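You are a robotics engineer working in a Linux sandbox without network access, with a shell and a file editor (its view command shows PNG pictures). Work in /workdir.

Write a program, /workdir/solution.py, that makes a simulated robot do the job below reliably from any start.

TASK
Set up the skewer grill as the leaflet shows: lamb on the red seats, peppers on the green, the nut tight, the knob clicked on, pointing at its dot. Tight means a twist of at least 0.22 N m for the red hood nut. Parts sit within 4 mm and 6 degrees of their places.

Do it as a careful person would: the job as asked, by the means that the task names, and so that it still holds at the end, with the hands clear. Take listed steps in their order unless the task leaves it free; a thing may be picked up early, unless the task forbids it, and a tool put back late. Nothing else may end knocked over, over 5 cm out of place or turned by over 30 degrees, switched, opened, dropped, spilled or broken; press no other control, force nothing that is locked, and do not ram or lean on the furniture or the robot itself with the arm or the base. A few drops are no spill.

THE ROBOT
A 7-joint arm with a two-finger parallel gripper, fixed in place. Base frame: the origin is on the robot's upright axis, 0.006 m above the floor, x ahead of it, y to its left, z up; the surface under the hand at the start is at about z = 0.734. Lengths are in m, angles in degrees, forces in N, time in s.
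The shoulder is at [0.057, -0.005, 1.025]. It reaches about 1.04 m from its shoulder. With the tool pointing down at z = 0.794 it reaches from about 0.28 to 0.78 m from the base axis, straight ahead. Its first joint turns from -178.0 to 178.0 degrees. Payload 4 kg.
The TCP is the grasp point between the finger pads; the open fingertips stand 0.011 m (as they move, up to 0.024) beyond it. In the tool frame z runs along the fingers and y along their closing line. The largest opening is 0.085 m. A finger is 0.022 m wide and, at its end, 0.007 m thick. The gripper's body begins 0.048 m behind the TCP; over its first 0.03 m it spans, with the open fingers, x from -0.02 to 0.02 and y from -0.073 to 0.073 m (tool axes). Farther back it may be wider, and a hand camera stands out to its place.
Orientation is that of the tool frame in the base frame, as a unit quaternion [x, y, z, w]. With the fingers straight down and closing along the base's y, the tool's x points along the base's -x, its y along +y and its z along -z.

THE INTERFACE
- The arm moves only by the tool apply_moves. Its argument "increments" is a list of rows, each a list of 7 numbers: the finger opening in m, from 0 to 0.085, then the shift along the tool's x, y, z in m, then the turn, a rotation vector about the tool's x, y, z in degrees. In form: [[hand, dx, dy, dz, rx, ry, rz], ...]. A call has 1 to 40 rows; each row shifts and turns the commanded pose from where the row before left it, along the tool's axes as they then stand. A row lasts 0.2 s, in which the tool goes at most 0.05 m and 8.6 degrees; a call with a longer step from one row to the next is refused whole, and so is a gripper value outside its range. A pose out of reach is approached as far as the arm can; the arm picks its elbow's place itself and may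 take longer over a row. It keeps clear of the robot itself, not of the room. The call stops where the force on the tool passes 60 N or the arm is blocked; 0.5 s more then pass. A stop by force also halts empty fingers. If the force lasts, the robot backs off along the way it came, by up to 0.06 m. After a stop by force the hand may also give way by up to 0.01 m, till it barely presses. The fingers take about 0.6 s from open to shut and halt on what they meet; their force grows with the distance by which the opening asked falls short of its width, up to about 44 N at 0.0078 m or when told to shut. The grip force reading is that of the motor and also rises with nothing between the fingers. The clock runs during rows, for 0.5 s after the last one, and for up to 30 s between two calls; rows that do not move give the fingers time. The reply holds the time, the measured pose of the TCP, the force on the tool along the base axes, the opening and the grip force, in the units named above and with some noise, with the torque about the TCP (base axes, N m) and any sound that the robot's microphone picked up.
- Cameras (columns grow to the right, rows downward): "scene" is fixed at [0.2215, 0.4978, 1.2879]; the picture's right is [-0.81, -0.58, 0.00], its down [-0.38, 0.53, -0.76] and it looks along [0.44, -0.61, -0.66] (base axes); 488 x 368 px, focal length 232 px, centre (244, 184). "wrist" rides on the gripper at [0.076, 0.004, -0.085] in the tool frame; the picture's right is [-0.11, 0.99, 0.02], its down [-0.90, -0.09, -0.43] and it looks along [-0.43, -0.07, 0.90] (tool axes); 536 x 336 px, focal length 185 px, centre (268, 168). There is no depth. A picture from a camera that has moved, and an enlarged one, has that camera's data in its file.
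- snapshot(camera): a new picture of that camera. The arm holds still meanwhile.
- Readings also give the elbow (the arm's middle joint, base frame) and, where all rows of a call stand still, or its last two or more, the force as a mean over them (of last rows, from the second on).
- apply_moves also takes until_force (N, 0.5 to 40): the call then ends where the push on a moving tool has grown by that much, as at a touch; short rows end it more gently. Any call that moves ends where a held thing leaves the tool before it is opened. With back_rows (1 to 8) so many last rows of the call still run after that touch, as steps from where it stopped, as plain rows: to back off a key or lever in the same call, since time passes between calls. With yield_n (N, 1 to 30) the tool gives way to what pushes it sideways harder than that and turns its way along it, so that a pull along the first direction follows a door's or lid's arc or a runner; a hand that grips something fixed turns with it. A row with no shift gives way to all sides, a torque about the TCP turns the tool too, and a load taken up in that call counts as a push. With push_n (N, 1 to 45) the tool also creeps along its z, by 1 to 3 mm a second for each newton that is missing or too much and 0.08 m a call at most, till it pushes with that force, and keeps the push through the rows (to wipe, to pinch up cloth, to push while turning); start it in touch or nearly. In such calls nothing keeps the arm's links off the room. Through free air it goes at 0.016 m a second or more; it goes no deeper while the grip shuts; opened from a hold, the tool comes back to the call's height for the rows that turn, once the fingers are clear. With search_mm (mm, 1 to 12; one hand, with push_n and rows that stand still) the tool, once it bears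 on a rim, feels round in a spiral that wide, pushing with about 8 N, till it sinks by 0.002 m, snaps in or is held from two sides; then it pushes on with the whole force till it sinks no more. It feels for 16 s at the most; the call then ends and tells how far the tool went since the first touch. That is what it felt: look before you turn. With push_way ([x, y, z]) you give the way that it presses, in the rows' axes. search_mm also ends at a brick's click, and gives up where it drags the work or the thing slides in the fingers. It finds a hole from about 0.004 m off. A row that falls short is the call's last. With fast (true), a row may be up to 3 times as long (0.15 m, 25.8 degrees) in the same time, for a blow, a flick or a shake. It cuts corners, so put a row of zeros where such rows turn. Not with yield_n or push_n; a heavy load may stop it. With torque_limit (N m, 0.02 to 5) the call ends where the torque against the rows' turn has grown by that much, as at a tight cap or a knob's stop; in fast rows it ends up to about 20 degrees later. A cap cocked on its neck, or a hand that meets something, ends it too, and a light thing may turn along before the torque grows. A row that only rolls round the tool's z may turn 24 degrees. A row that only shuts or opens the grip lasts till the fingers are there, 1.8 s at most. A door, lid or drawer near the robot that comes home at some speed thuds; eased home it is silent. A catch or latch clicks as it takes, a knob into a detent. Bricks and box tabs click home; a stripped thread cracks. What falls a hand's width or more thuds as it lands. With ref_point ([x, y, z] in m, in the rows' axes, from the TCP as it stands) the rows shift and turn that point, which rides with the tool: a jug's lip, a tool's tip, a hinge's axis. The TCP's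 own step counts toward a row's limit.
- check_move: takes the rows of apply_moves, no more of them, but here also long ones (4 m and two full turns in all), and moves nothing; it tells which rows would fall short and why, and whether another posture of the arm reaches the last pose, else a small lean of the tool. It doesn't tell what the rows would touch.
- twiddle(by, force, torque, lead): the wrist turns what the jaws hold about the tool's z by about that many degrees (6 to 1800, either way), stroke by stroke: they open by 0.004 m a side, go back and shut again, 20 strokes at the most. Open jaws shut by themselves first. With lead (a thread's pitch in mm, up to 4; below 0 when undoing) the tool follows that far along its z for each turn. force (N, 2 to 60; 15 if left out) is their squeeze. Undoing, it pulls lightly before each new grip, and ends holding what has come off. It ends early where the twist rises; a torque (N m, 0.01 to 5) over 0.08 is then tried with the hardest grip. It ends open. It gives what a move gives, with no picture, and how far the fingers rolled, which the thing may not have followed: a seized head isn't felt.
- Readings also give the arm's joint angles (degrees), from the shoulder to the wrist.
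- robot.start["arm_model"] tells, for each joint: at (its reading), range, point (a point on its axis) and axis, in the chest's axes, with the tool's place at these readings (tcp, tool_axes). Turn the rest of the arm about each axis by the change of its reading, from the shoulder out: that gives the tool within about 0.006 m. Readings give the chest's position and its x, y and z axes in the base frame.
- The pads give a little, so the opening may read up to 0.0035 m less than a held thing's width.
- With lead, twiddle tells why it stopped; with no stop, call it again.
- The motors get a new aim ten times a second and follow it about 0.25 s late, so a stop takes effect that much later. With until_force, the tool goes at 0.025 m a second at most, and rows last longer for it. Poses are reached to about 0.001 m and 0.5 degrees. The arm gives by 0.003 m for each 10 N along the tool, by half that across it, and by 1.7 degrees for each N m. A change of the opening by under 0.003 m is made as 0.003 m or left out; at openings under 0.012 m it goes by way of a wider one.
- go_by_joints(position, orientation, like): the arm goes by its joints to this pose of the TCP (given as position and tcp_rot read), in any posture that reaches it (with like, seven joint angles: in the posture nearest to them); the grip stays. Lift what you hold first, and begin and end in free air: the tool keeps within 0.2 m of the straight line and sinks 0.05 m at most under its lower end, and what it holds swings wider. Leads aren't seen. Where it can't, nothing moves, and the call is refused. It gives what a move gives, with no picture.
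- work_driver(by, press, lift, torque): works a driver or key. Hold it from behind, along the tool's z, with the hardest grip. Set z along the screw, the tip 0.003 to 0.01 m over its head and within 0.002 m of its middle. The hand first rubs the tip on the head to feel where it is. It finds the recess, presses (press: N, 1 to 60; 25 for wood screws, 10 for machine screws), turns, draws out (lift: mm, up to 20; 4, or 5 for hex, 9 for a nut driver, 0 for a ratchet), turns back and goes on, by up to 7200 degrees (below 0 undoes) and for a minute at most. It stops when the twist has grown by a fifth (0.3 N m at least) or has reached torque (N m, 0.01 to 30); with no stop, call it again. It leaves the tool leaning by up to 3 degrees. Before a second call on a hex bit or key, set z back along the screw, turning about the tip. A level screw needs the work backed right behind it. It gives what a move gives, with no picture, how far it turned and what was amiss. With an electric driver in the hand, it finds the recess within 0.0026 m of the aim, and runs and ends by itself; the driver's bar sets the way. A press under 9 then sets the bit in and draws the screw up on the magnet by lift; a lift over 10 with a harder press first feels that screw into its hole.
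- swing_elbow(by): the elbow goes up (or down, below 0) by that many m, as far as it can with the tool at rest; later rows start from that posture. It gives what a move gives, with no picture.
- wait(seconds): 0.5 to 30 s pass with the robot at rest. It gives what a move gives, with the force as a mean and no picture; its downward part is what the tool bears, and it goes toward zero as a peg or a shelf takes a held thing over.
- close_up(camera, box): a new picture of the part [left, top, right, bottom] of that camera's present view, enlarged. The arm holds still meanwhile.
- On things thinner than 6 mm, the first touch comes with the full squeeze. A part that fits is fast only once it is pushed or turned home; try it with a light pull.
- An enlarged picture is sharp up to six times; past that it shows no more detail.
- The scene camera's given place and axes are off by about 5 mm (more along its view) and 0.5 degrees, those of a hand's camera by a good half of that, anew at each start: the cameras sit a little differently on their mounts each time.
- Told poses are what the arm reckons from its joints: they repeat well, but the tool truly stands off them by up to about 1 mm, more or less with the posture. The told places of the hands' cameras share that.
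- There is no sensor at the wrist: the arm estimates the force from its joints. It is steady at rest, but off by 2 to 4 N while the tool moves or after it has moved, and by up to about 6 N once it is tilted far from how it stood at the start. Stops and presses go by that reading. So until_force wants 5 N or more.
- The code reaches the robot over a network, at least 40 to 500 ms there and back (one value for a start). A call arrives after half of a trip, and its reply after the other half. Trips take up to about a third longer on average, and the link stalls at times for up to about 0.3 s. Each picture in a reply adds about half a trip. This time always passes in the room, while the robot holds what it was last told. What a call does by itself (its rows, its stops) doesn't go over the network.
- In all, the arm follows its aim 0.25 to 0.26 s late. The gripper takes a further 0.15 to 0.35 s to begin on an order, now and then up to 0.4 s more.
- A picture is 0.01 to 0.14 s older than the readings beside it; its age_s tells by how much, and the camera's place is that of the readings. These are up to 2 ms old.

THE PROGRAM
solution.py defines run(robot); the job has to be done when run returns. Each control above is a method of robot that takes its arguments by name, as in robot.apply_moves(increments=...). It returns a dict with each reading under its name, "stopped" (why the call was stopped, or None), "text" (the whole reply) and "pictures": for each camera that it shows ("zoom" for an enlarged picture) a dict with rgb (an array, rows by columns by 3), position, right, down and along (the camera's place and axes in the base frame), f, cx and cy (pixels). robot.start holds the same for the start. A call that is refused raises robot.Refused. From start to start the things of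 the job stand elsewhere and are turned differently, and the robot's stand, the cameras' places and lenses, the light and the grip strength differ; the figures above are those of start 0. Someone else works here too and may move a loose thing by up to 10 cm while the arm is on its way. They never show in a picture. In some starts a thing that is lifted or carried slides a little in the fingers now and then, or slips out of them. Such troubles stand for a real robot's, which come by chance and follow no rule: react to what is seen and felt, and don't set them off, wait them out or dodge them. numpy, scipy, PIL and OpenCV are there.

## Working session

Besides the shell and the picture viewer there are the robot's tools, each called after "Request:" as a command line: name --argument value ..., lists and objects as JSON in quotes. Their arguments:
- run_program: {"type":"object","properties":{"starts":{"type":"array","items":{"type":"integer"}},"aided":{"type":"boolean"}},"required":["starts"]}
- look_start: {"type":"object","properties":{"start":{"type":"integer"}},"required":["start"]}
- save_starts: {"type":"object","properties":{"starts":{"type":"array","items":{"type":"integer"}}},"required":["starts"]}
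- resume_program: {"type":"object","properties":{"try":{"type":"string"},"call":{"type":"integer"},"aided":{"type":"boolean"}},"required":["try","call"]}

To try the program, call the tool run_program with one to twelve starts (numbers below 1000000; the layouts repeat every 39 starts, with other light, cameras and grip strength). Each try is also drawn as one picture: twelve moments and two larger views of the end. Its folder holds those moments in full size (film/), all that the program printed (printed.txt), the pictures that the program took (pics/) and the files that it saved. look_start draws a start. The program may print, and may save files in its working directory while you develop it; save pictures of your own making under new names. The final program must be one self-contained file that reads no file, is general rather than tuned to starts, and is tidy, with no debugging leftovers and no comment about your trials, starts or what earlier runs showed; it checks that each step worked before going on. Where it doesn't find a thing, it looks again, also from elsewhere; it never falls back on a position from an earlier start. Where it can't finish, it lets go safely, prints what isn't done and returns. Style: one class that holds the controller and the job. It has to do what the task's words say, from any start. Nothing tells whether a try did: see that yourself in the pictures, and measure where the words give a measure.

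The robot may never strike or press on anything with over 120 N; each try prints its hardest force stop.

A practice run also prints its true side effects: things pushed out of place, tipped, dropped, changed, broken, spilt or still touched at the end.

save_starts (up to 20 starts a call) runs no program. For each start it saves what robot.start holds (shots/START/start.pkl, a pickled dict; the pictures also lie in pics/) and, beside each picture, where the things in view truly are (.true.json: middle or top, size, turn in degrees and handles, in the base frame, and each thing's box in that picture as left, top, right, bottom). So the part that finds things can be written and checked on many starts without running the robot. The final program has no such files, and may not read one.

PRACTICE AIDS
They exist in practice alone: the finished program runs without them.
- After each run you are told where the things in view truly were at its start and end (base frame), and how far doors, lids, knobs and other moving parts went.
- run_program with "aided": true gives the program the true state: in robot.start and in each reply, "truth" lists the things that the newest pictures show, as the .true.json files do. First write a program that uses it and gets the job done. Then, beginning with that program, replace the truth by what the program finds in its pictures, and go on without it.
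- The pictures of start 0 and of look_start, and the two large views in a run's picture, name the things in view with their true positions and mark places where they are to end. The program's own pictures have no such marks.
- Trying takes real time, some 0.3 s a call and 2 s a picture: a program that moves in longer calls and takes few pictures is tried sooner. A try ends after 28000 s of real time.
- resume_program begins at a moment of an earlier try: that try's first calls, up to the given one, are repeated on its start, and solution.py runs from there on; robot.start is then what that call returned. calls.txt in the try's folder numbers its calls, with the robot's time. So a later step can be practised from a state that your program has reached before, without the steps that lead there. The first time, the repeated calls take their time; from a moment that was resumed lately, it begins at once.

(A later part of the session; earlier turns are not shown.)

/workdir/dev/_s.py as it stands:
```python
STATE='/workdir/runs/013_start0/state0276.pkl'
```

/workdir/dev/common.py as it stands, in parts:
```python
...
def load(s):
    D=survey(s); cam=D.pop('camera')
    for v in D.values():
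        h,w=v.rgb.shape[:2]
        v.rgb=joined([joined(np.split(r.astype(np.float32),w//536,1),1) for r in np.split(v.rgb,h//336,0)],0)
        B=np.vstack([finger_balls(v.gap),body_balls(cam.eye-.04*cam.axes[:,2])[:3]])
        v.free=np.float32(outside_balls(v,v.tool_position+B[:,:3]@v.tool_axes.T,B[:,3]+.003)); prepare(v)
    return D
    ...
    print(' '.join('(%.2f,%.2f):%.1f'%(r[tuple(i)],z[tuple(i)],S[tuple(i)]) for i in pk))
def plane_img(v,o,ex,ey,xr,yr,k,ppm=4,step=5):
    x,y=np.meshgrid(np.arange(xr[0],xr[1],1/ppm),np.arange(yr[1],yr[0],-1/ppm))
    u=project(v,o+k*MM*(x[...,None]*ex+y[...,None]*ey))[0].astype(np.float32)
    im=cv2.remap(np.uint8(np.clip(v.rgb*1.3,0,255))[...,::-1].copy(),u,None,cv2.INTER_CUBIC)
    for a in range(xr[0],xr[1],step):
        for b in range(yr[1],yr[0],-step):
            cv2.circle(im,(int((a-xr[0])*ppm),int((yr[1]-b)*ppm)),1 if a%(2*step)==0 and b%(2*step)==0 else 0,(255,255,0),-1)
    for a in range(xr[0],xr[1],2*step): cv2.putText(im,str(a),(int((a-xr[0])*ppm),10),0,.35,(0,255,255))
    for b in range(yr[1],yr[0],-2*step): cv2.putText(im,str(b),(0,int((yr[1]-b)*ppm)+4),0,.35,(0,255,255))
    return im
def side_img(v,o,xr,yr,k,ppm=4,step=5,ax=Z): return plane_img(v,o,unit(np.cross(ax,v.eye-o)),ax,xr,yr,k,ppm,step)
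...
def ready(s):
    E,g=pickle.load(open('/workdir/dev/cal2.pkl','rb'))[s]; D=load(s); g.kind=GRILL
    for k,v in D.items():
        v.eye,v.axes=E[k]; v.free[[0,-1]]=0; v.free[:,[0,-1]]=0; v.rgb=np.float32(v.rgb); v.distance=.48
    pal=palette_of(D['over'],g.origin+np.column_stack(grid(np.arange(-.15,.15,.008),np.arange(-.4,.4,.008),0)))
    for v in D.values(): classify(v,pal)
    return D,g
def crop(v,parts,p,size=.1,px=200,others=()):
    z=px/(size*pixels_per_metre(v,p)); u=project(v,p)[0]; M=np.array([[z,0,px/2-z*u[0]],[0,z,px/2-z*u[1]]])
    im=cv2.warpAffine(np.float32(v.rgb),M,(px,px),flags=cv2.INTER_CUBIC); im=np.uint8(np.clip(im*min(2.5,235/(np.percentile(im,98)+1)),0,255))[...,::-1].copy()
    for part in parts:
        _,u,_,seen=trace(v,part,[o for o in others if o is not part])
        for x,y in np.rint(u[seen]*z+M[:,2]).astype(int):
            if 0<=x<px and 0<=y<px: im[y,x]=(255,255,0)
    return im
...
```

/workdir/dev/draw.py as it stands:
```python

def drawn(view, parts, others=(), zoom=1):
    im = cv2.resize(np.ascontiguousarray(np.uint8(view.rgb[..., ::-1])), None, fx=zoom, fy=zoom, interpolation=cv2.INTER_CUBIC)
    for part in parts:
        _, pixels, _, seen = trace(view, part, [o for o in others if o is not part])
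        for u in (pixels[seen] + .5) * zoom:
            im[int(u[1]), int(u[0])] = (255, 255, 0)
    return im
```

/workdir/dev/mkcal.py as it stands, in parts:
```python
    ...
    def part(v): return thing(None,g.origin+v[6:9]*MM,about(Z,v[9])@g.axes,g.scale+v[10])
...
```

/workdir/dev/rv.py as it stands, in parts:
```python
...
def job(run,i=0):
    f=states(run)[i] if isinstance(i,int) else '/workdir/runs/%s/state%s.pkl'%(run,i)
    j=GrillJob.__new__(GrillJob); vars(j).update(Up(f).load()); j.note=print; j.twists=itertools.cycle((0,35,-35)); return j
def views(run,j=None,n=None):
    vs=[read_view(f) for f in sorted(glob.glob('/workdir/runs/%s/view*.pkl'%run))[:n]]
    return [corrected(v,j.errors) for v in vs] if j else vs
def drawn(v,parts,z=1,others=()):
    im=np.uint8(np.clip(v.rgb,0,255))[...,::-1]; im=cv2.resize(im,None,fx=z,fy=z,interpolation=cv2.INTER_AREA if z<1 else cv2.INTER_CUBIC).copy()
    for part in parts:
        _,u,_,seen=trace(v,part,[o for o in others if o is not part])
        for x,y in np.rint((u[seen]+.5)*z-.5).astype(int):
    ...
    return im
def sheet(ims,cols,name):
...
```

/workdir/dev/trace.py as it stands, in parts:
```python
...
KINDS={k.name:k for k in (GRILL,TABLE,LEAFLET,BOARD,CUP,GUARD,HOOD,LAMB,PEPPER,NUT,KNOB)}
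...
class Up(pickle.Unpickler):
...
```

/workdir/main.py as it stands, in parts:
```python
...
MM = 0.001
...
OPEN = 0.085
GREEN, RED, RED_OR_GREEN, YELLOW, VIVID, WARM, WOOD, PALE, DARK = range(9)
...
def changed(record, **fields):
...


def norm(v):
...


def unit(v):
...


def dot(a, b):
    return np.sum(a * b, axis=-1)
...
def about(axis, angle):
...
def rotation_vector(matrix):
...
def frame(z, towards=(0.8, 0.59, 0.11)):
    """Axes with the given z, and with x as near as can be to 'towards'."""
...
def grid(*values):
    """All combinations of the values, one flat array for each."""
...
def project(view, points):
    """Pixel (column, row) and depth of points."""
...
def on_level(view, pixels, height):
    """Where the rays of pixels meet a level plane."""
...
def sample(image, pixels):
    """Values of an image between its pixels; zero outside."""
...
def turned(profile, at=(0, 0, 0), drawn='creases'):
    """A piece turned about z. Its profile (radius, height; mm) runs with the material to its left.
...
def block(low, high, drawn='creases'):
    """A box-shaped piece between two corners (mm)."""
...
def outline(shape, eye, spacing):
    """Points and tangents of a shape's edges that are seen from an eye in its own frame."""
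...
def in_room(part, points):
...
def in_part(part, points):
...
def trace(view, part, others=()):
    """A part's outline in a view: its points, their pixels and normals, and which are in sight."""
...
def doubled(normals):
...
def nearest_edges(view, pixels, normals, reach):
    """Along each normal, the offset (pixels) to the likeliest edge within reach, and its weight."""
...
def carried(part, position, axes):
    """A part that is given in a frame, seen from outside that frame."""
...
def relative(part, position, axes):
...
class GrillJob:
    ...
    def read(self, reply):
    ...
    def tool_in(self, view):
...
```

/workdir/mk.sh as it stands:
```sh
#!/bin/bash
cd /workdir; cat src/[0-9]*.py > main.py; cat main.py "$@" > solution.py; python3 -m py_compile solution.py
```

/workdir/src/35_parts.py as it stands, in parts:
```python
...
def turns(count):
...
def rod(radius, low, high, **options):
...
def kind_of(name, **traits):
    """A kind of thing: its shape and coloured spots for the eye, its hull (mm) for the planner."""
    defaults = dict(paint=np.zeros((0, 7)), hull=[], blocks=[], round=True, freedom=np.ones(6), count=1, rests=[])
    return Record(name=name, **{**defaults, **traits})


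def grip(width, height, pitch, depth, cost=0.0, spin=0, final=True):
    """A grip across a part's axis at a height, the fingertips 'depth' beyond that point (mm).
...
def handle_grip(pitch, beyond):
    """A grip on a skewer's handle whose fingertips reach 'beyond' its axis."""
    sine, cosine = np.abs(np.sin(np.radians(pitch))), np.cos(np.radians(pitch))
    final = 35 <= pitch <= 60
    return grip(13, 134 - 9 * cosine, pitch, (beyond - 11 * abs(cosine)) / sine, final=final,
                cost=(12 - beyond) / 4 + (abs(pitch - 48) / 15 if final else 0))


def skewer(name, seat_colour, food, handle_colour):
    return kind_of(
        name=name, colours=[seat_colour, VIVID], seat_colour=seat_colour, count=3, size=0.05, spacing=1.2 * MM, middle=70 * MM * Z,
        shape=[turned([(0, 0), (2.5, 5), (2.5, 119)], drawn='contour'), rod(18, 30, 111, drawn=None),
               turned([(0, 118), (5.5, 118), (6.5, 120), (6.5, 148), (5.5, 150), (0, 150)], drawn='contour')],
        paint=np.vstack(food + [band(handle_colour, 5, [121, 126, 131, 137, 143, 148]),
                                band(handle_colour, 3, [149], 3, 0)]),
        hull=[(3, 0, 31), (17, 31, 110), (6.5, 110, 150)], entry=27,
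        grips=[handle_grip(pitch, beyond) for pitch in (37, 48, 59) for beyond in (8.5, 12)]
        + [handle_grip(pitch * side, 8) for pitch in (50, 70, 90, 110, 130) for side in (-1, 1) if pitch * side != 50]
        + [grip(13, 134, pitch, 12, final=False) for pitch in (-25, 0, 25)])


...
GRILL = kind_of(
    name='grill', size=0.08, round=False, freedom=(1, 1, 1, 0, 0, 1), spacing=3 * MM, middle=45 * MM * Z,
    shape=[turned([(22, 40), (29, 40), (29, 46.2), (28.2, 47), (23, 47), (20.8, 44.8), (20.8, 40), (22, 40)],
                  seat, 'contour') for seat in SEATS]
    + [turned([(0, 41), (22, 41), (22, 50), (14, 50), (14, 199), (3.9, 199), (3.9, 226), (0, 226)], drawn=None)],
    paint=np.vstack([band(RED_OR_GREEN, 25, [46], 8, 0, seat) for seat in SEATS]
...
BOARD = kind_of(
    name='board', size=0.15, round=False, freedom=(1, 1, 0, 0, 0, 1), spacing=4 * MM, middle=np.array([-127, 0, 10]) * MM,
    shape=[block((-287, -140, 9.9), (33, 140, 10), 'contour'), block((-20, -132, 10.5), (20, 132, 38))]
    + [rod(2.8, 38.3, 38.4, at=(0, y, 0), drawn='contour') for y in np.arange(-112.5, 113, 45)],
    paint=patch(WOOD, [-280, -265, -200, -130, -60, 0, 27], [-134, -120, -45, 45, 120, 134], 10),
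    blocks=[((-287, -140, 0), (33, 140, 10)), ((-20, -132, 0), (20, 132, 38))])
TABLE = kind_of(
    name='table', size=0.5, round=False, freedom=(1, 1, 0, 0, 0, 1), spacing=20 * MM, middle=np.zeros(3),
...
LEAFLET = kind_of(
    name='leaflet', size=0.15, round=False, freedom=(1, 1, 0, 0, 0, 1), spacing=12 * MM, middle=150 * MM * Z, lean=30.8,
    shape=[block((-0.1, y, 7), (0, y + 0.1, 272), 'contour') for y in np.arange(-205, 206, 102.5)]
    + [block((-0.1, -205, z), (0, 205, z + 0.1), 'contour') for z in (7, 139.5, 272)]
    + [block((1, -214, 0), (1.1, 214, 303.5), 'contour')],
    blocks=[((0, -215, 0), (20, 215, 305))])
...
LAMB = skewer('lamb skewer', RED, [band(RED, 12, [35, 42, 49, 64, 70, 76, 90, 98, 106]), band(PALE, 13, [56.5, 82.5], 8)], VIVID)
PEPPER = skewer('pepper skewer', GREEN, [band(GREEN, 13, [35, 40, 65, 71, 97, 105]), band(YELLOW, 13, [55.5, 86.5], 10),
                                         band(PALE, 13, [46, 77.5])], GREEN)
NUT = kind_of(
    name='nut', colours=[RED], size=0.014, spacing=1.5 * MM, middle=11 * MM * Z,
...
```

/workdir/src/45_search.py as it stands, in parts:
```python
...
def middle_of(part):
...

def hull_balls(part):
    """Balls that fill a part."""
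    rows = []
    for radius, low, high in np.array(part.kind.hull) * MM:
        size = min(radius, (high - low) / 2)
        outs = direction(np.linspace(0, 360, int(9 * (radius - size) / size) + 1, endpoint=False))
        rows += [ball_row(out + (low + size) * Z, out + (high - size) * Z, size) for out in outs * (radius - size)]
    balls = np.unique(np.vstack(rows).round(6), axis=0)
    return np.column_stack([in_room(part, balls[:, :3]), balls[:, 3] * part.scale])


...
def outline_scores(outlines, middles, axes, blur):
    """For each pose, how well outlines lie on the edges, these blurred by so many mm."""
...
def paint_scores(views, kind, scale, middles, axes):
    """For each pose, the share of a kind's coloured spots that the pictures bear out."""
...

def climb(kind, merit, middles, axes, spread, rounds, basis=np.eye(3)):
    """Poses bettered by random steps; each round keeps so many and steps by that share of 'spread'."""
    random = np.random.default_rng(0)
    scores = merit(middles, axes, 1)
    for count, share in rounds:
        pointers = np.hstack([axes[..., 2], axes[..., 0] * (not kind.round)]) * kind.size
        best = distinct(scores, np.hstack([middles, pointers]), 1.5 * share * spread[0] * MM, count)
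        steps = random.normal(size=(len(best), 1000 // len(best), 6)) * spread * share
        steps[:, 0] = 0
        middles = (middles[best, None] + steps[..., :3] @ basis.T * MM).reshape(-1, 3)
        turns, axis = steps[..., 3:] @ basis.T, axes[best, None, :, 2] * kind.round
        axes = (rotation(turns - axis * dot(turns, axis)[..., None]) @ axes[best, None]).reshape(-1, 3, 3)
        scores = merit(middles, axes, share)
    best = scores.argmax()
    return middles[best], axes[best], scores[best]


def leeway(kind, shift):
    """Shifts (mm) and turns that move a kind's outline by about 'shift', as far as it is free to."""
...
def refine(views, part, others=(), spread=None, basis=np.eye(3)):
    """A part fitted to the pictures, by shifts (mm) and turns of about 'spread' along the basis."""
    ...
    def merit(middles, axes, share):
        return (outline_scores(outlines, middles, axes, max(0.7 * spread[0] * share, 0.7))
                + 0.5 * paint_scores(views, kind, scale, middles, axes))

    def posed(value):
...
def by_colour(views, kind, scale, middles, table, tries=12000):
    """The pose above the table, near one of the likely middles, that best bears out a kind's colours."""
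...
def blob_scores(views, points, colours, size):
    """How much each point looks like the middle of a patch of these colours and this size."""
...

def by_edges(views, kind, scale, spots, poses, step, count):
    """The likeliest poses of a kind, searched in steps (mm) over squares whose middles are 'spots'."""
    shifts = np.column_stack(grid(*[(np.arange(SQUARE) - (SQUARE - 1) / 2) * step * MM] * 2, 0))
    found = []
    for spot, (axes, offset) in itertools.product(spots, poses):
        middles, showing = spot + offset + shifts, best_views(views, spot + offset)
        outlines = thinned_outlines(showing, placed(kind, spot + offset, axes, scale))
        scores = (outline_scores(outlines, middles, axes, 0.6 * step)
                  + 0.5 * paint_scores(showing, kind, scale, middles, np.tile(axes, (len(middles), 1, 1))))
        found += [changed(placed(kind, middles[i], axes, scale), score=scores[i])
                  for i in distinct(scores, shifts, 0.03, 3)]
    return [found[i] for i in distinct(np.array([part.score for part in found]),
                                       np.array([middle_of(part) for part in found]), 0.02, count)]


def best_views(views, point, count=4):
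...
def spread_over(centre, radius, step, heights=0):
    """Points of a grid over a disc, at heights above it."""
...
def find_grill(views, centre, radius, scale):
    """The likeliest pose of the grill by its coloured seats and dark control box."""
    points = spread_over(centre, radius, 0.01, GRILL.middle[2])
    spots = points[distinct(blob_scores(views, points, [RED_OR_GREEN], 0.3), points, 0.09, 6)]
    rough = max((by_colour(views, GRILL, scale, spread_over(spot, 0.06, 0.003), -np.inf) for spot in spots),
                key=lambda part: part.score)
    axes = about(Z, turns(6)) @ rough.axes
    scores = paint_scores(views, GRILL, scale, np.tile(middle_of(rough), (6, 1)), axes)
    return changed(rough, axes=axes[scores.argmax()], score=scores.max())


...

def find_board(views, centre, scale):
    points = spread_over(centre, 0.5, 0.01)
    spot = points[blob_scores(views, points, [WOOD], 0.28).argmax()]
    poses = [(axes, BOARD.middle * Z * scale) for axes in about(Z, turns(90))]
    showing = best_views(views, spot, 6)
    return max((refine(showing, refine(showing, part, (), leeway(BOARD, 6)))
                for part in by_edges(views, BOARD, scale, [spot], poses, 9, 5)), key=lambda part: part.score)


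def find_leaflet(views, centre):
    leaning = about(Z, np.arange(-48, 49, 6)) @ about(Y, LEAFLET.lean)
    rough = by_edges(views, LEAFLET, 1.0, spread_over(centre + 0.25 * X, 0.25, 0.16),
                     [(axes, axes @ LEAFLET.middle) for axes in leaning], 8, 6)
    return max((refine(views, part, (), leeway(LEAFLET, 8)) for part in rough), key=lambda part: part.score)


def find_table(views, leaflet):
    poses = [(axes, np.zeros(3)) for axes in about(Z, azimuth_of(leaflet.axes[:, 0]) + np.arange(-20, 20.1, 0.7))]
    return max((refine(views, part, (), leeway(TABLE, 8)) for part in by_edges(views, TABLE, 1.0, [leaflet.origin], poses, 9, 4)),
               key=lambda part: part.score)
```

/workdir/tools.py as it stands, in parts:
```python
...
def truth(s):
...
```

```bash
cd /workdir && ./lg 015_start0
```

```text
== 015_start0
#276 PLAN lamb skewer [0.596 -0.214 0.744] -11.81 [-0.055 -0.032 0.044] [-0.743 0. -0.669] [-49.7 49.9 0. 68.8 -44. 83.2 -53.7]
#281 pregrasp 0.52 0.55 [-2. 2.4 2.1]
#285 grip 9.78 12.8 12.7
#298 grill 0.57 [0.019 0.192 0.] -0.56
#300 miss [0.2 0.2 -34.3]
 call 302 apply_moves {'stopped': 'touch'} F [2.6, -2.0, 2.0]
#302 height 2.89
#307 grill 0.54 [-0.432 -0.037 -0.] 0.44
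#307 placed 0.68 [1.4 -2.8 -0.] 6.34
#307 PLAN pepper skewer [0.585 -0.312 0.744] -11.46 [-0.055 0.032 0.044] [-0.743 0. -0.669] [-58.8 50.3 0. 69.3 -48.2 78.3 -60.8]
#312 pregrasp 0.62 0.41 [0.445 0.321 0.249]
#316 grip 9.78 12.8 14.4
#329 grill 0.43 [0.584 0.041 0.] -0.11
#331 miss [0.2 -0.5 -33.3]
 call 333 apply_moves {'stopped': 'touch'} F [2.4, -0.3, 2.1]
#333 height 0.27
#338 grill 0.48 [-1.1 0. 0.] 0.03
#338 placed 0.72 [0.6 4.6 0.2] 2.76
#338 PLAN lamb skewer [0.628 -0.178 0.744] -10.18 [0. 0.064 0.044] [-0.743 0. -0.669] [-44.9 52.7 0. 63.4 -44.5 85.2 -56.1]
#343 pregrasp 0.57 0.49 [-0.647 0.499 0.871]
#347 grip 8.28 12.8 19.2
#358 grill 0.51 [0.608 -0.59 -0.] -0.01
#360 miss [0.2 0.2 -34.4]
 call 362 apply_moves {'stopped': 'touch'} F [3.4, -1.0, 2.7]
#362 height 0.66
#367 grill 0.5 [-0.1 0.486 -0.] -0.17
#367 placed 0.68 [0.5 -3. 0.3] 6.95
#367 PLAN pepper skewer [0.523 -0.376 0.767] -8.2 [-0. -0.064 0.044] [-0.743 0. -0.669] [3.4 42. 0. 126.9 -87.2 -44.6 15.4]
#374 pregrasp 0.52 0.47 [-0.272 0.415 -0.448]
#378 grip 6.78 12.5 25.9
#394 grill 0.54 [-0.3 -1.5 0.] 0.21
#396 miss [-1.4 -0.9 -33.7]
 call 398 apply_moves {'stopped': 'touch'} F [-2.5, -0.8, -1.8]
#398 height 2.18
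#403 grill 0.5 [-0.094 0.605 0.] 0.17
#403 placed 0.74 [0.9 -6.2 -1.5] 2.1
#403 PLAN lamb skewer [0.625 -0.223 0.769] 3.23 None [-0.766 0. 0.643] [-17. 51. 0. 79.1 42.1 37.2 97.1]
 j.save(); j.step()
 raise KeyboardInterrupt
KeyboardInterrupt
```

```bash
cd /workdir && python3 - <<'E'
exec(open('/workdir/dev/rv.py').read())
ims=[]
for f in sorted(glob.glob('runs/015_start0/hand*')):
    tag,v,h,(p,a)=Up(f).load(); part=carried(h,p,a); im=drawn(v,[part]); u=project(v,in_room(part,(0,0,.075)))[0]; x=int(u[0]); ims.append(im[:,max(x-66,0):x+66]); print(v.rgb.shape,round(v.f),end=' ')
sheet(ims,12,'a')
E
```

```text
(672, 536, 3) 533 (672, 536, 3) 533 (672, 536, 3) 539 (672, 536, 3) 528 (672, 536, 3) 526 (672, 536, 3) 536 (672, 536, 3) 534 (672, 536, 3) 536 (672, 536, 3) 541 (672, 536, 3) 536 (672, 536, 3) 534 (672, 536, 3) 538 
```

View /workdir/v/a.png

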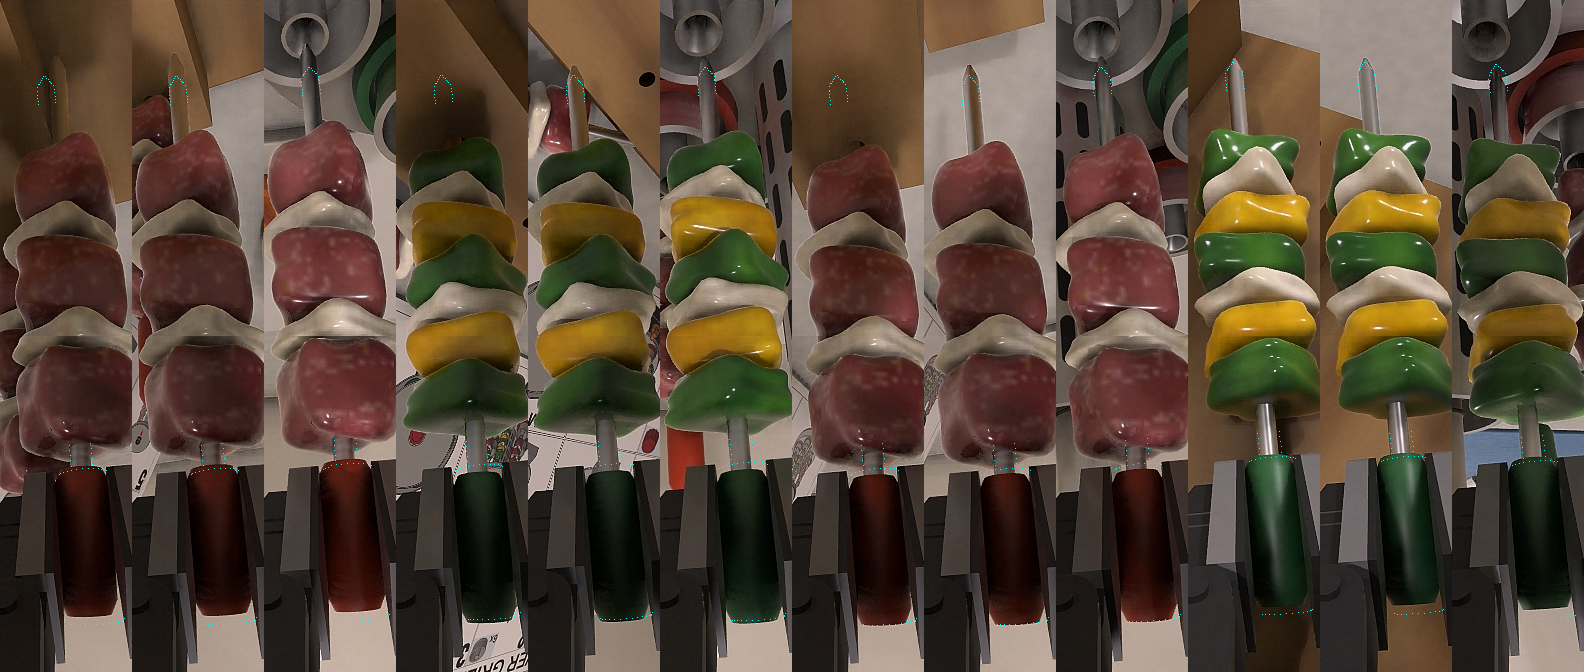

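```bash
cd /workdir && python3 - <<'E'
exec(open('/workdir/dev/rv.py').read())
src=open('dev/common.py').read(); exec(src[src.index('def plane_img'):src.index('def tri')])
fs=sorted(glob.glob('runs/015_start0/hand*')); ims=[]
for i in (7,10):
    tag,v,h,(p,a)=Up(fs[i]).load(); part=carried(h,p,a)
    ims+=[side_img(v,part.origin,(-10,10),(-15,30),part.scale,9,5,part.axes[:,2]),side_img(v,part.origin,(-10,10),(110,155),part.scale,9,5,part.axes[:,2])]
A=np.hstack(ims)
j=job('011_start0'); vs=views('011_start0',j,7); R=about(Z,-3)
B=plane_img(vs[2],np.array([.58,.25,j.grill.origin[2]+.0104]),-R[:,1],R[:,0],(-160,160),(-140,140),j.grill.scale,1.45,20)
sheet([np.hstack([A,B[:405]])],1,'a')
E
```

```text
(no output)
```

View /workdir/v/a.png

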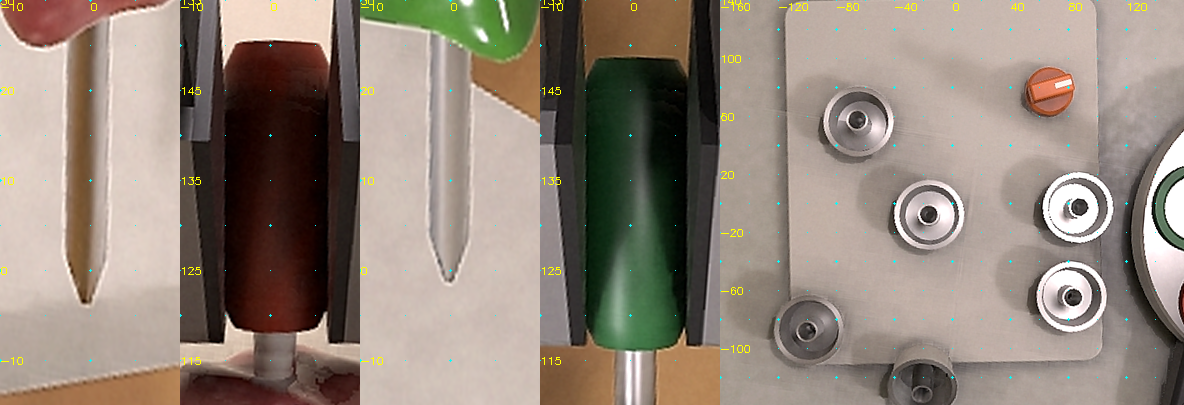

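```bash
cd /workdir && python3 - <<'E'
p='src/35_parts.py'; s=open(p).read()
s=s.replace('''        shape=[turned([(0, 0), (2.5, 5), (2.5, 119)], drawn='contour'), rod(18, 30, 111, drawn=None),
               turned([(0, 118), (5.5, 118), (6.5, 120), (6.5, 148), (5.5, 150), (0, 150)], drawn='contour')],''',
'''        shape=[turned([(0, 0), (0.5, 0), (2.5, 6), (2.5, 119)], drawn='contour'),
               turned([(0, 31), (15, 31), (18, 50), (18, 100), (16, 110), (0, 110)], drawn=None),
               turned([(0, 118), (4.6, 118), (6, 120), (6, 147), (4.6, 150), (0, 150)], drawn='contour')],''')
s=s.replace("grip(13, 134","grip(12.6, 134").replace("(6.5, 110, 150)], entry=27,","(6, 110, 150)], entry=27, squeeze=3.5 * MM,")
s=s.replace("count=1, rests=[])","count=1, rests=[],\n                    squeeze=OPEN)")
s=s.replace('''TABLE = kind_of(''','''TRAY = kind_of(
    name='tray', size=0.12, round=False, freedom=(1, 1, 0, 0, 0, 1), spacing=4 * MM, middle=10 * MM * Z,
    shape=[block((-128, -108, 9.9), (128, 108, 10), 'contour')], blocks=[((-129, -109, 0), (129, 109, 10))])
TABLE = kind_of(''')
open(p,'w').write(s)
p='src/45_search.py'; s=open(p).read()
a=s.index("def find_board"); b=s.index("def find_leaflet")
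s=s[:a]+'''def find_plate(views, kind, spot, scale, others):
    """The likeliest pose of the board or the tray near a spot of the table."""
    poses = [(axes, kind.middle * Z * scale) for axes in about(Z, turns(90))]
    showing = best_views(views, spot, 6)
    return max((refine(showing, refine(showing, part, others, leeway(kind, 6)), others)
                for part in by_edges(views, kind, scale, [spot], poses, 9, 5)), key=lambda part: part.score)


def find_board(views, centre, scale):
    points = spread_over(centre, 0.5, 0.01)
    return find_plate(views, BOARD, points[blob_scores(views, points, [WOOD], 0.28).argmax()], scale, ())


'''+s[b:]
open(p,'w').write(s)
E
./mk.sh; cat > dev/t_tray.py <<'E'
from common import *
ims=[]
for s in map(int,sys.argv[1:]):
    D,g=ready(s); V=[D['L'+i] for i in '012']+[D['over']]; C=np.array([t['centre'] for t in truth(s) if t['name']=='drip cup']); c=C.mean(0); c[2]=g.origin[2]
    t0=time.time(); p=find_plate(V,TRAY,c,g.scale,[g]); out=[]
    for v in V[:3]:
        P,u,n,seen=trace(v,p,[g]); o,w=nearest_edges(v,u,n,4); Q=in_part(p,on_level(v,u+n*o[:,None],middle_of(p)[2]))/MM; ok=seen&(w>.3)
        out.append(Q[ok])
    Q=np.vstack(out); side=[np.median(Q[(sg*Q[:,i]>h-8)&(abs(Q[:,1-i])<90),i]) for i,h in((0,128),(1,108)) for sg in(-1,1)]
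    print(s,round(p.score,2),round(g.scale,2),np.round(side,1),(in_part(p,c)*1e3).round(),round(time.time()-t0))
    ims.append(crop(V[0],[p],middle_of(p),.38,240))
sheet(ims,'v/a%s.png'%sys.argv[1],7)
E
cd dev; (cd ..; PYTHONPATH=dev python3 dev/t_tray.py 0 2 3 6 11 20 21 & PYTHONPATH=dev python3 dev/t_tray.py 24 25 28 35 37 38; wait; python3 -c "
from tools import *; sheet(['v/a0.png','v/a24.png'],'v/a.png',1)") 2>&1 | grep -v -i warn
```

```text
Traceback (most recent call last):
Traceback (most recent call last):
  File "/workdir/dev/t_tray.py", line 1, in <module>
    from common import *
  File "/workdir/dev/common.py", line 2, in <module>
    from tools import *; from main import *
    ^^^^^^^^^^^^^^^^^^^
  File "/workdir/tools.py", line 1, in <module>
    import cv2,numpy as np,json,pickle
ModuleNotFoundError: No module named 'cv2'
  File "/workdir/dev/t_tray.py", line 1, in <module>
    from common import *
  File "/workdir/dev/common.py", line 2, in <module>
    from tools import *; from main import *
    ^^^^^^^^^^^^^^^^^^^
  File "/workdir/tools.py", line 1, in <module>
    import cv2,numpy as np,json,pickle
ModuleNotFoundError: No module named 'cv2'
Traceback (most recent call last):
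  File "<string>", line 2, in <module>
    from tools import *; sheet(['v/a0.png','v/a24.png'],'v/a.png',1)
                         ~~~~~^^^^^^^^^^^^^^^^^^^^^^^^^^^^^^^^^^^^^^
  File "/workdir/tools.py", line 5, in sheet
    ims=[up(p,s) if isinstance(p,str) else p for p in paths]
         ~~^^^^^
  File "/workdir/tools.py", line 3, in up
    im=cv2.imread(p); return cv2.resize(im,None,fx=s,fy=s,interpolation=cv2.INTER_CUBIC)
                             ~~~~~~~~~~^^^^^^^^^^^^^^^^^^^^^^^^^^^^^^^^^^^^^^^^^^^^^^^^^
cv2.error: OpenCV(4.12.0) /io/opencv/modules/imgproc/src/resize.cpp:4208: error: (-215:Assertion failed) !ssize.empty() in function 'resize'
```

View /workdir/v/a.png

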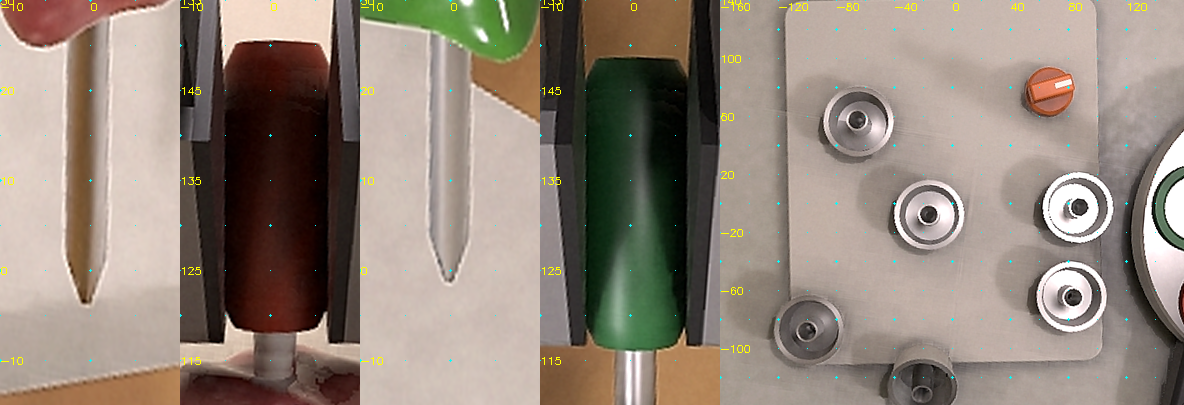

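```bash
cd /workdir; (python3 dev/t_tray.py 0 2 3 6 11 20 21 & python3 dev/t_tray.py 24 25 28 35 37 38; wait; python3 -c "
from tools import *; sheet(['v/a0.png','v/a24.png'],'v/a.png',1)") 2>&1 | grep -v -i warn
```

```text
24 0.41 1.03 [-128.4  127.8 -107.8  103.3] [-82.  10.   0.] 3
Traceback (most recent call last):
  File "/workdir/dev/t_tray.py", line 4, in <module>
    D,g=ready(s); V=[D['L'+i] for i in '012']+[D['over']]; C=np.array([t['centre'] for t in truth(s) if t['name']=='drip cup']); c=C.mean(0); c[2]=g.origin[2]
                     ~^^^^^^^
KeyError: 'L1'
0 0.46 1.04 [-128.1  127.9 -107.8  106.4] [50.  0.  0.] 3
2 0.47 0.95 [-127.9  129.4 -108.   108.9] [-68.  30.   0.] 3
3 0.31 1.03 [-127.3  127.7 -107.2  107.9] [-66.  12.   0.] 3
6 0.23 1.03 [-128.7  128.  -107.9  107.3] [60.  4.  0.] 3
11 0.3 0.95 [-124.9  128.  -106.3  108. ] [ 67. -34.   0.] 3
20 0.48 0.95 [-129.   128.  -106.8  107.9] [ 47. -47.   0.] 3
21 0.35 0.95 [-130.6  127.9 -107.8  108. ] [ 22. -24.   0.] 3
Traceback (most recent call last):
  File "<string>", line 2, in <module>
    from tools import *; sheet(['v/a0.png','v/a24.png'],'v/a.png',1)
                         ~~~~~^^^^^^^^^^^^^^^^^^^^^^^^^^^^^^^^^^^^^^
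  File "/workdir/tools.py", line 5, in sheet
    ims=[up(p,s) if isinstance(p,str) else p for p in paths]
         ~~^^^^^
  File "/workdir/tools.py", line 3, in up
    im=cv2.imread(p); return cv2.resize(im,None,fx=s,fy=s,interpolation=cv2.INTER_CUBIC)
                             ~~~~~~~~~~^^^^^^^^^^^^^^^^^^^^^^^^^^^^^^^^^^^^^^^^^^^^^^^^^
cv2.error: OpenCV(4.12.0) /io/opencv/modules/imgproc/src/resize.cpp:4208: error: (-215:Assertion failed) !ssize.empty() in function 'resize'
```

```bash
cd /workdir; python3 dev/t_tray.py 24 28 35 37 38; python3 -c "
from tools import *; sheet(['v/a0.png','v/a24.png'],'v/a.png',1,.8)"
```

```text
24 0.41 1.03 [-128.4  127.8 -107.8  103.3] [-82.  10.   0.] 3
28 0.34 0.94 [-129.1  128.  -108.   106. ] [15. 49.  0.] 3
35 0.51 1.04 [-127.5  128.1 -106.9  107.8] [-76.  19.   0.] 3
37 0.42 1.06 [-128.   126.9 -107.8  108. ] [ 61. -25.  -0.] 3
38 0.37 0.98 [-127.4  127.3 -108.   107.5] [-7. 85.  0.] 3
```

View /workdir/v/a.png

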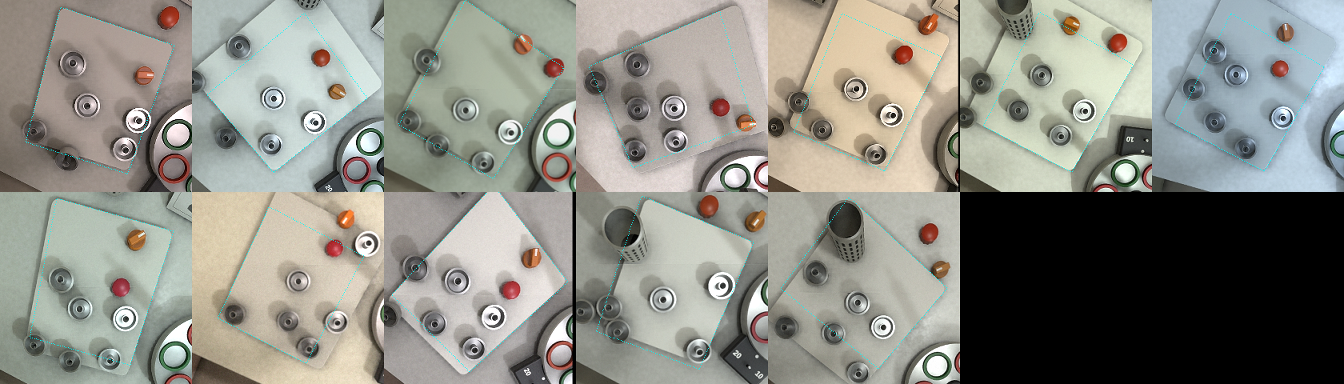

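```bash
cd /workdir && python3 - <<'E'
p='src/35_parts.py'; s=open(p).read()
a=s.index("TRAY = kind_of"); b=s.index("TABLE = kind_of"); s=s[:a]+s[b:]
s=s.replace("NUT = kind_of(","SKEWERS = LAMB, PEPPER\nNUT = kind_of(")
open(p,'w').write(s)
p='src/45_search.py'; s=open(p).read()
a=s.index("def find_plate"); b=s.index("def find_leaflet")
s=s[:a]+'''def find_board(views, centre, scale):
    points = spread_over(centre, 0.5, 0.01)
    spot = points[blob_scores(views, points, [WOOD], 0.28).argmax()]
    poses = [(axes, BOARD.middle * Z * scale) for axes in about(Z, turns(90))]
    showing = best_views(views, spot, 6)
    return best_of(refine(showing, refine(showing, part, (), leeway(BOARD, 6)))
                   for part in by_edges(views, BOARD, scale, [spot], poses, 9, 5))


'''+s[b:]
s=s.replace('''    return max((refine(views, part, (), leeway(LEAFLET, 8)) for part in rough), key=lambda part: part.score)''','''    return best_of(refine(views, part, (), leeway(LEAFLET, 8)) for part in rough)''')
s=s.replace('''    return max((refine(views, part, (), leeway(TABLE, 8)) for part in by_edges(views, TABLE, 1.0, [leaflet.origin], poses, 9, 4)),
               key=lambda part: part.score)''','''    return best_of(refine(views, part, (), leeway(TABLE, 8))
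                   for part in by_edges(views, TABLE, 1.0, [leaflet.origin], poses, 9, 4))''')
s=s.replace('''    rough = max((by_colour(views, GRILL, scale, spread_over(spot, 0.06, 0.003), -np.inf) for spot in spots),
                key=lambda part: part.score)''','''    rough = best_of(by_colour(views, GRILL, scale, spread_over(spot, 0.06, 0.003), -np.inf) for spot in spots)''')
s=s.replace('''def hull_balls(part):''','''def pivoted(part, height, **traits):
    """A part that fits will turn about the point of its axis at this height."""
    return changed(part, kind=changed(part.kind, middle=height * Z, **traits))


def best_of(parts):
    return max(parts, key=lambda part: part.score)


def hull_balls(part):''')
s=s.replace("def by_edges(views, kind, scale, spots, poses, step, count):","def by_edges(views, kind, scale, spots, poses, step, count, plane=(X, Y)):")
s=s.replace("* step * MM] * 2, 0))","* step * MM] * 2)) @ np.array(plane)")
s=s.replace('''def climb(kind''','''def stride(kind, spread):
    """How far (mm) the largest of these shifts and turns moves a kind's outline."""
    return max(spread[:3].max(), np.radians(spread[3:].max()) * kind.size / MM)


def climb(kind''').replace("1.5 * share * spread[0] * MM","1.5 * share * stride(kind, spread) * MM")
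s=s.replace('''        return (outline_scores(outlines, middles, axes, max(0.7 * spread[0] * share, 0.7))
                + 0.5 * paint_scores(views, kind, scale, middles, axes))
''','''        strayed = np.hstack([(middles - middle_of(part)) @ basis / MM, rotation_vector(axes @ part.axes.T) @ basis])
        return (outline_scores(outlines, middles, axes, 0.7 * max(stride(kind, spread) * share, 1))
                + 0.5 * paint_scores(views, kind, scale, middles, axes) - 0.003 * norm(strayed / (spread + 0.01)) ** 2)
''')
s+='''

def point_scores(view, skewer, points, axes):
    """For each pose of a skewer, how well a picture shows its rod tapering to an end at the point."""
    lines = ((0.6, 0.3), (2.3, 5.4), 0.6), ((2.5, 7), (2.5, 14), 0.4), ((2.5, -5), (2.5, 2), -0.3)
    across = unit(np.cross(axes[..., 2], view.eye - points))
    total = 0
    for (start, end, weight), side in itertools.product(lines, (-1, 1)):
        plane = np.stack([side * across, axes[..., 2]], 1) * MM * skewer.scale
        pixels = project(view, points[:, None] + np.linspace(start, end, 6) @ plane)[0]
        field = sample(view.edges, pixels)
        power = np.maximum(-dot(field, doubled(unit(pixels[:, -1:] - pixels[:, :1]))) - 0.8 * norm(field), 0) * 5
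        total = total + weight / 2 * np.mean(np.sqrt(power) / (np.sqrt(power) + 2), 1)
    return total


def sight_point(views, skewer):
    """A held skewer, turned about its handle until its point is where the pictures show it."""
    pivot, across = middle_of(skewer), np.cross(Y, skewer.axes[:, 2])
    pitches, rolls = np.arange(-70, 40, 0.25), np.arange(-2.5, 2.5, 0.1)
    colours = paint_scores(views, skewer.kind, skewer.scale, np.tile(pivot, (len(pitches), 1)),
                           about(Y, pitches) @ skewer.axes)
    pitch, roll = grid(pitches, rolls)
    axes = about(Y, pitch) @ about(across, roll) @ skewer.axes
    points = pivot - skewer.scale * axes @ skewer.kind.middle
    scores = np.mean([point_scores(view, skewer, points, axes) for view in views], 0)
    best = np.argmax(scores + 0.7 * np.repeat(colours, len(rolls)) - 0.03 * np.log1p(pitch ** 2 + 4 * roll ** 2))
    return changed(skewer, origin=points[best], axes=axes[best], score=scores[best])


def sight_hold(views, held):
    """How a part sits in the fingers, where it may have slid or turned; all is in the tool frame."""
    part = pivoted(held, held.grip.height)
    play = leeway(part.kind, 0.6) * (1, 0.6, 1, 0.3, 0.6, 0.3)
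    pitches = np.arange(-8, 9) * 5 * play[4]
    if held.kind in SKEWERS:
        part = sight_point(views, pivoted(held, held.grip.height, shape=held.kind.shape[-1:]))
        play[3:], pitches = 0, [0]
    kept = refine(views, part, (), play)
    poses = [(axes, np.zeros(3)) for axes in about(Y, pitches) @ part.axes]
    slid = best_of(refine(views, rough, (), 2 * play)
                   for rough in by_edges(views, part.kind, part.scale, [middle_of(part)], poses, 1.8, 2, (X, Z)))
    part = slid if slid.score > kept.score + 0.1 else kept
    if held.kind in SKEWERS:
        part = sight_point(views, part)
    return changed(held, origin=part.origin, axes=part.axes, score=part.score)
'''
open(p,'w').write(s)
E
./mk.sh; python3 - <<'E'
exec(open('/workdir/dev/rv.py').read())
ims=[]; ref=refine
def refine(*a,**k):
    p=ref(*a,**k); print('%.2f'%p.score,((middle_of(p)-in_room(h,h.grip.height*Z))/MM).round(1),end=' '); return p
for f in sorted(glob.glob('runs/015_start0/hand*')):
    tag,v,h,(p,a)=Up(f).load(); v=changed(v,eye=(v.eye-p)@a,axes=a.T@v.axes); t=time.time(); part=sight_hold([v],h)
    print('->',round(part.score,2),((part.origin-h.origin)@h.axes/MM).round(1),round(time.time()-t,1))
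    im=drawn(v,[part]); u=project(v,in_room(part,(0,0,.075)))[0]; x=int(u[0]); im=im[:,max(x-50,0):x+50]; ims.append(np.vstack([im[20:130],im[440:480],im[590:640]]))
sheet(ims,12,'a')
j=job('013_start0')
for n in (168,172,200,204,230,235,261,266):
    vs,p0,others,a,k,p=Up('runs/013_start0/fit%04d_0.pkl'%n).load(); v=vs[-1]; P,A=j.tool_in(v); h=changed(relative(p0,P,A),kind=KINDS[p0.kind.name]); v=changed(v,eye=j.camera.eye,axes=j.camera.axes)
    part=sight_hold([v],h); print('->',round(part.score,2),((part.origin-h.origin)@h.axes/MM).round(1),rotation_vector(part.axes@h.axes.T).round(1))
E
```

```text
0.77 [ 0.  -0.8  2. ] 0.58 [-3.9 -0.5  6.2] 0.46 [ 16.8  -2.  -14.1] -> 0.43 [-5.4  4.1 -1.1] 0.4
0.80 [ 0.5 -0.8  1.9] 0.63 [-2.1 -0.7  4.8] 0.40 [ 18.7  -2.4 -15.7] -> 0.48 [-5.9  0.1 -1.4] 0.4
0.77 [ 0.1 -0.8  2.3] 0.73 [-1.3 -0.8  3.9] 0.43 [ 19.7  -2.4 -16.7] -> 0.4 [ 0.5 -0.4 -1.6] 0.5
0.66 [-1.5 -0.8 -0. ] 0.71 [-2.3 -1.   0.9] -> 0.06 [ 8.5 -2.6  1.4] 0.4
0.78 [-1.7 -1.   0.7] 0.54 [-5.8 -0.6  7.2] 0.41 [ 17.4  -2.3 -17. ] -> 0.69 [-3.5  0.4  0.9] 0.4
0.82 [-1.8 -1.   0.7] 0.70 [-4.  -0.8  3.1] 0.44 [ 16.7  -2.2 -16.4] -> 0.59 [-4.   0.2  1. ] 0.4
0.46 [ 2.  -1.2  1.4] 0.40 [-5.9 -0.6 15.1] 0.56 [  9.7  -1.7 -10.9] -> 0.45 [125.5  -0.2  88.1] 0.4
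0.79 [-1.7 -1.   1.2] 0.72 [-3.7 -0.8  3.5] 0.46 [ 17.8  -2.3 -17.1] -> 0.7 [-3.8  0.7  0.6] 0.4
0.80 [-1.5 -1.   1. ] 0.74 [-3.6 -0.8  3.2] 0.50 [ 18.1  -2.4 -17.5] -> 0.37 [4.1 0.1 0.5] 0.4
0.68 [-0.1 -1.   1.8] 0.60 [-2.2 -0.9  4. ] -> 0.65 [ 0.3  0.4 -1.1] 0.4
0.78 [ 0.  -1.1  2.1] 0.69 [-2.4 -0.9  4.7] 0.42 [ 18.   -2.3 -15.1] -> 0.65 [-0.2  0.1 -1.4] 0.4
0.71 [-0.1 -1.   2.4] 0.61 [-3.5 -0.8  5.9] 0.50 [ 16.2  -2.2 -13.3] -> 0.52 [ 4.2 -0.3 -1.5] 0.4
0.27 [ 0.7 -0.3  0.6] 0.75 [ 1.5 -0.6  9. ] 0.27 [ 16.9   0.6 -14.1] -> 0.75 [ 2.7 -0.4 -9. ] [-0.4 -3.3  0.1]
0.71 [-0.1 -0.   0.1] 0.70 [-0.4  0.   0.7] 0.26 [-15.4  -0.2  16.4] -> 0.71 [ 0.2 -0.1 -0.1] [ 0.1 -0.  -0. ]
0.66 [-0.4 -0.6  0.4] 0.66 [-0.9 -0.6  1. ] 0.30 [-17.1   0.6  13.1] -> 0.66 [ 0.8 -0.7 -0.2] [ 0.2 -0.6 -0. ]
0.75 [-0.1 -0.   0. ] 0.75 [ 0.   0.  -0.1] 0.49 [-15.3   0.    6.6] -> 0.75 [ 0.1 -0.  -0. ] [ 0.1 -0.1 -0. ]
0.66 [-0.4 -0.6  0.3] 0.68 [-1.1 -0.6  1.1] 0.27 [-13.    0.4  18.4] -> 0.66 [ 0.7 -0.6 -0.1] [ 0.1 -0.4 -0. ]
0.67 [ 0.1 -0.1 -0.1] 0.67 [-0.1 -0.   0.2] 0.37 [  8.6   0.3 -17.4] -> 0.67 [-0.2 -0.1  0.1] [-0.1  0.1  0. ]
0.76 [ 0.2 -0.6 -0.1] 0.75 [-0.3 -0.6  0.3] 0.41 [-16.9   0.6  15.2] -> 0.76 [-0.4 -0.6 -0.1] [ 0.   0.1 -0. ]
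0.90 [0.1 0.  0.2] 0.90 [0.1 0.  0.2] 0.35 [-16.2   1.3  17.8] -> 0.9 [ 0.3  0.  -0.2] [ 0.  -0.1 -0. ]
```

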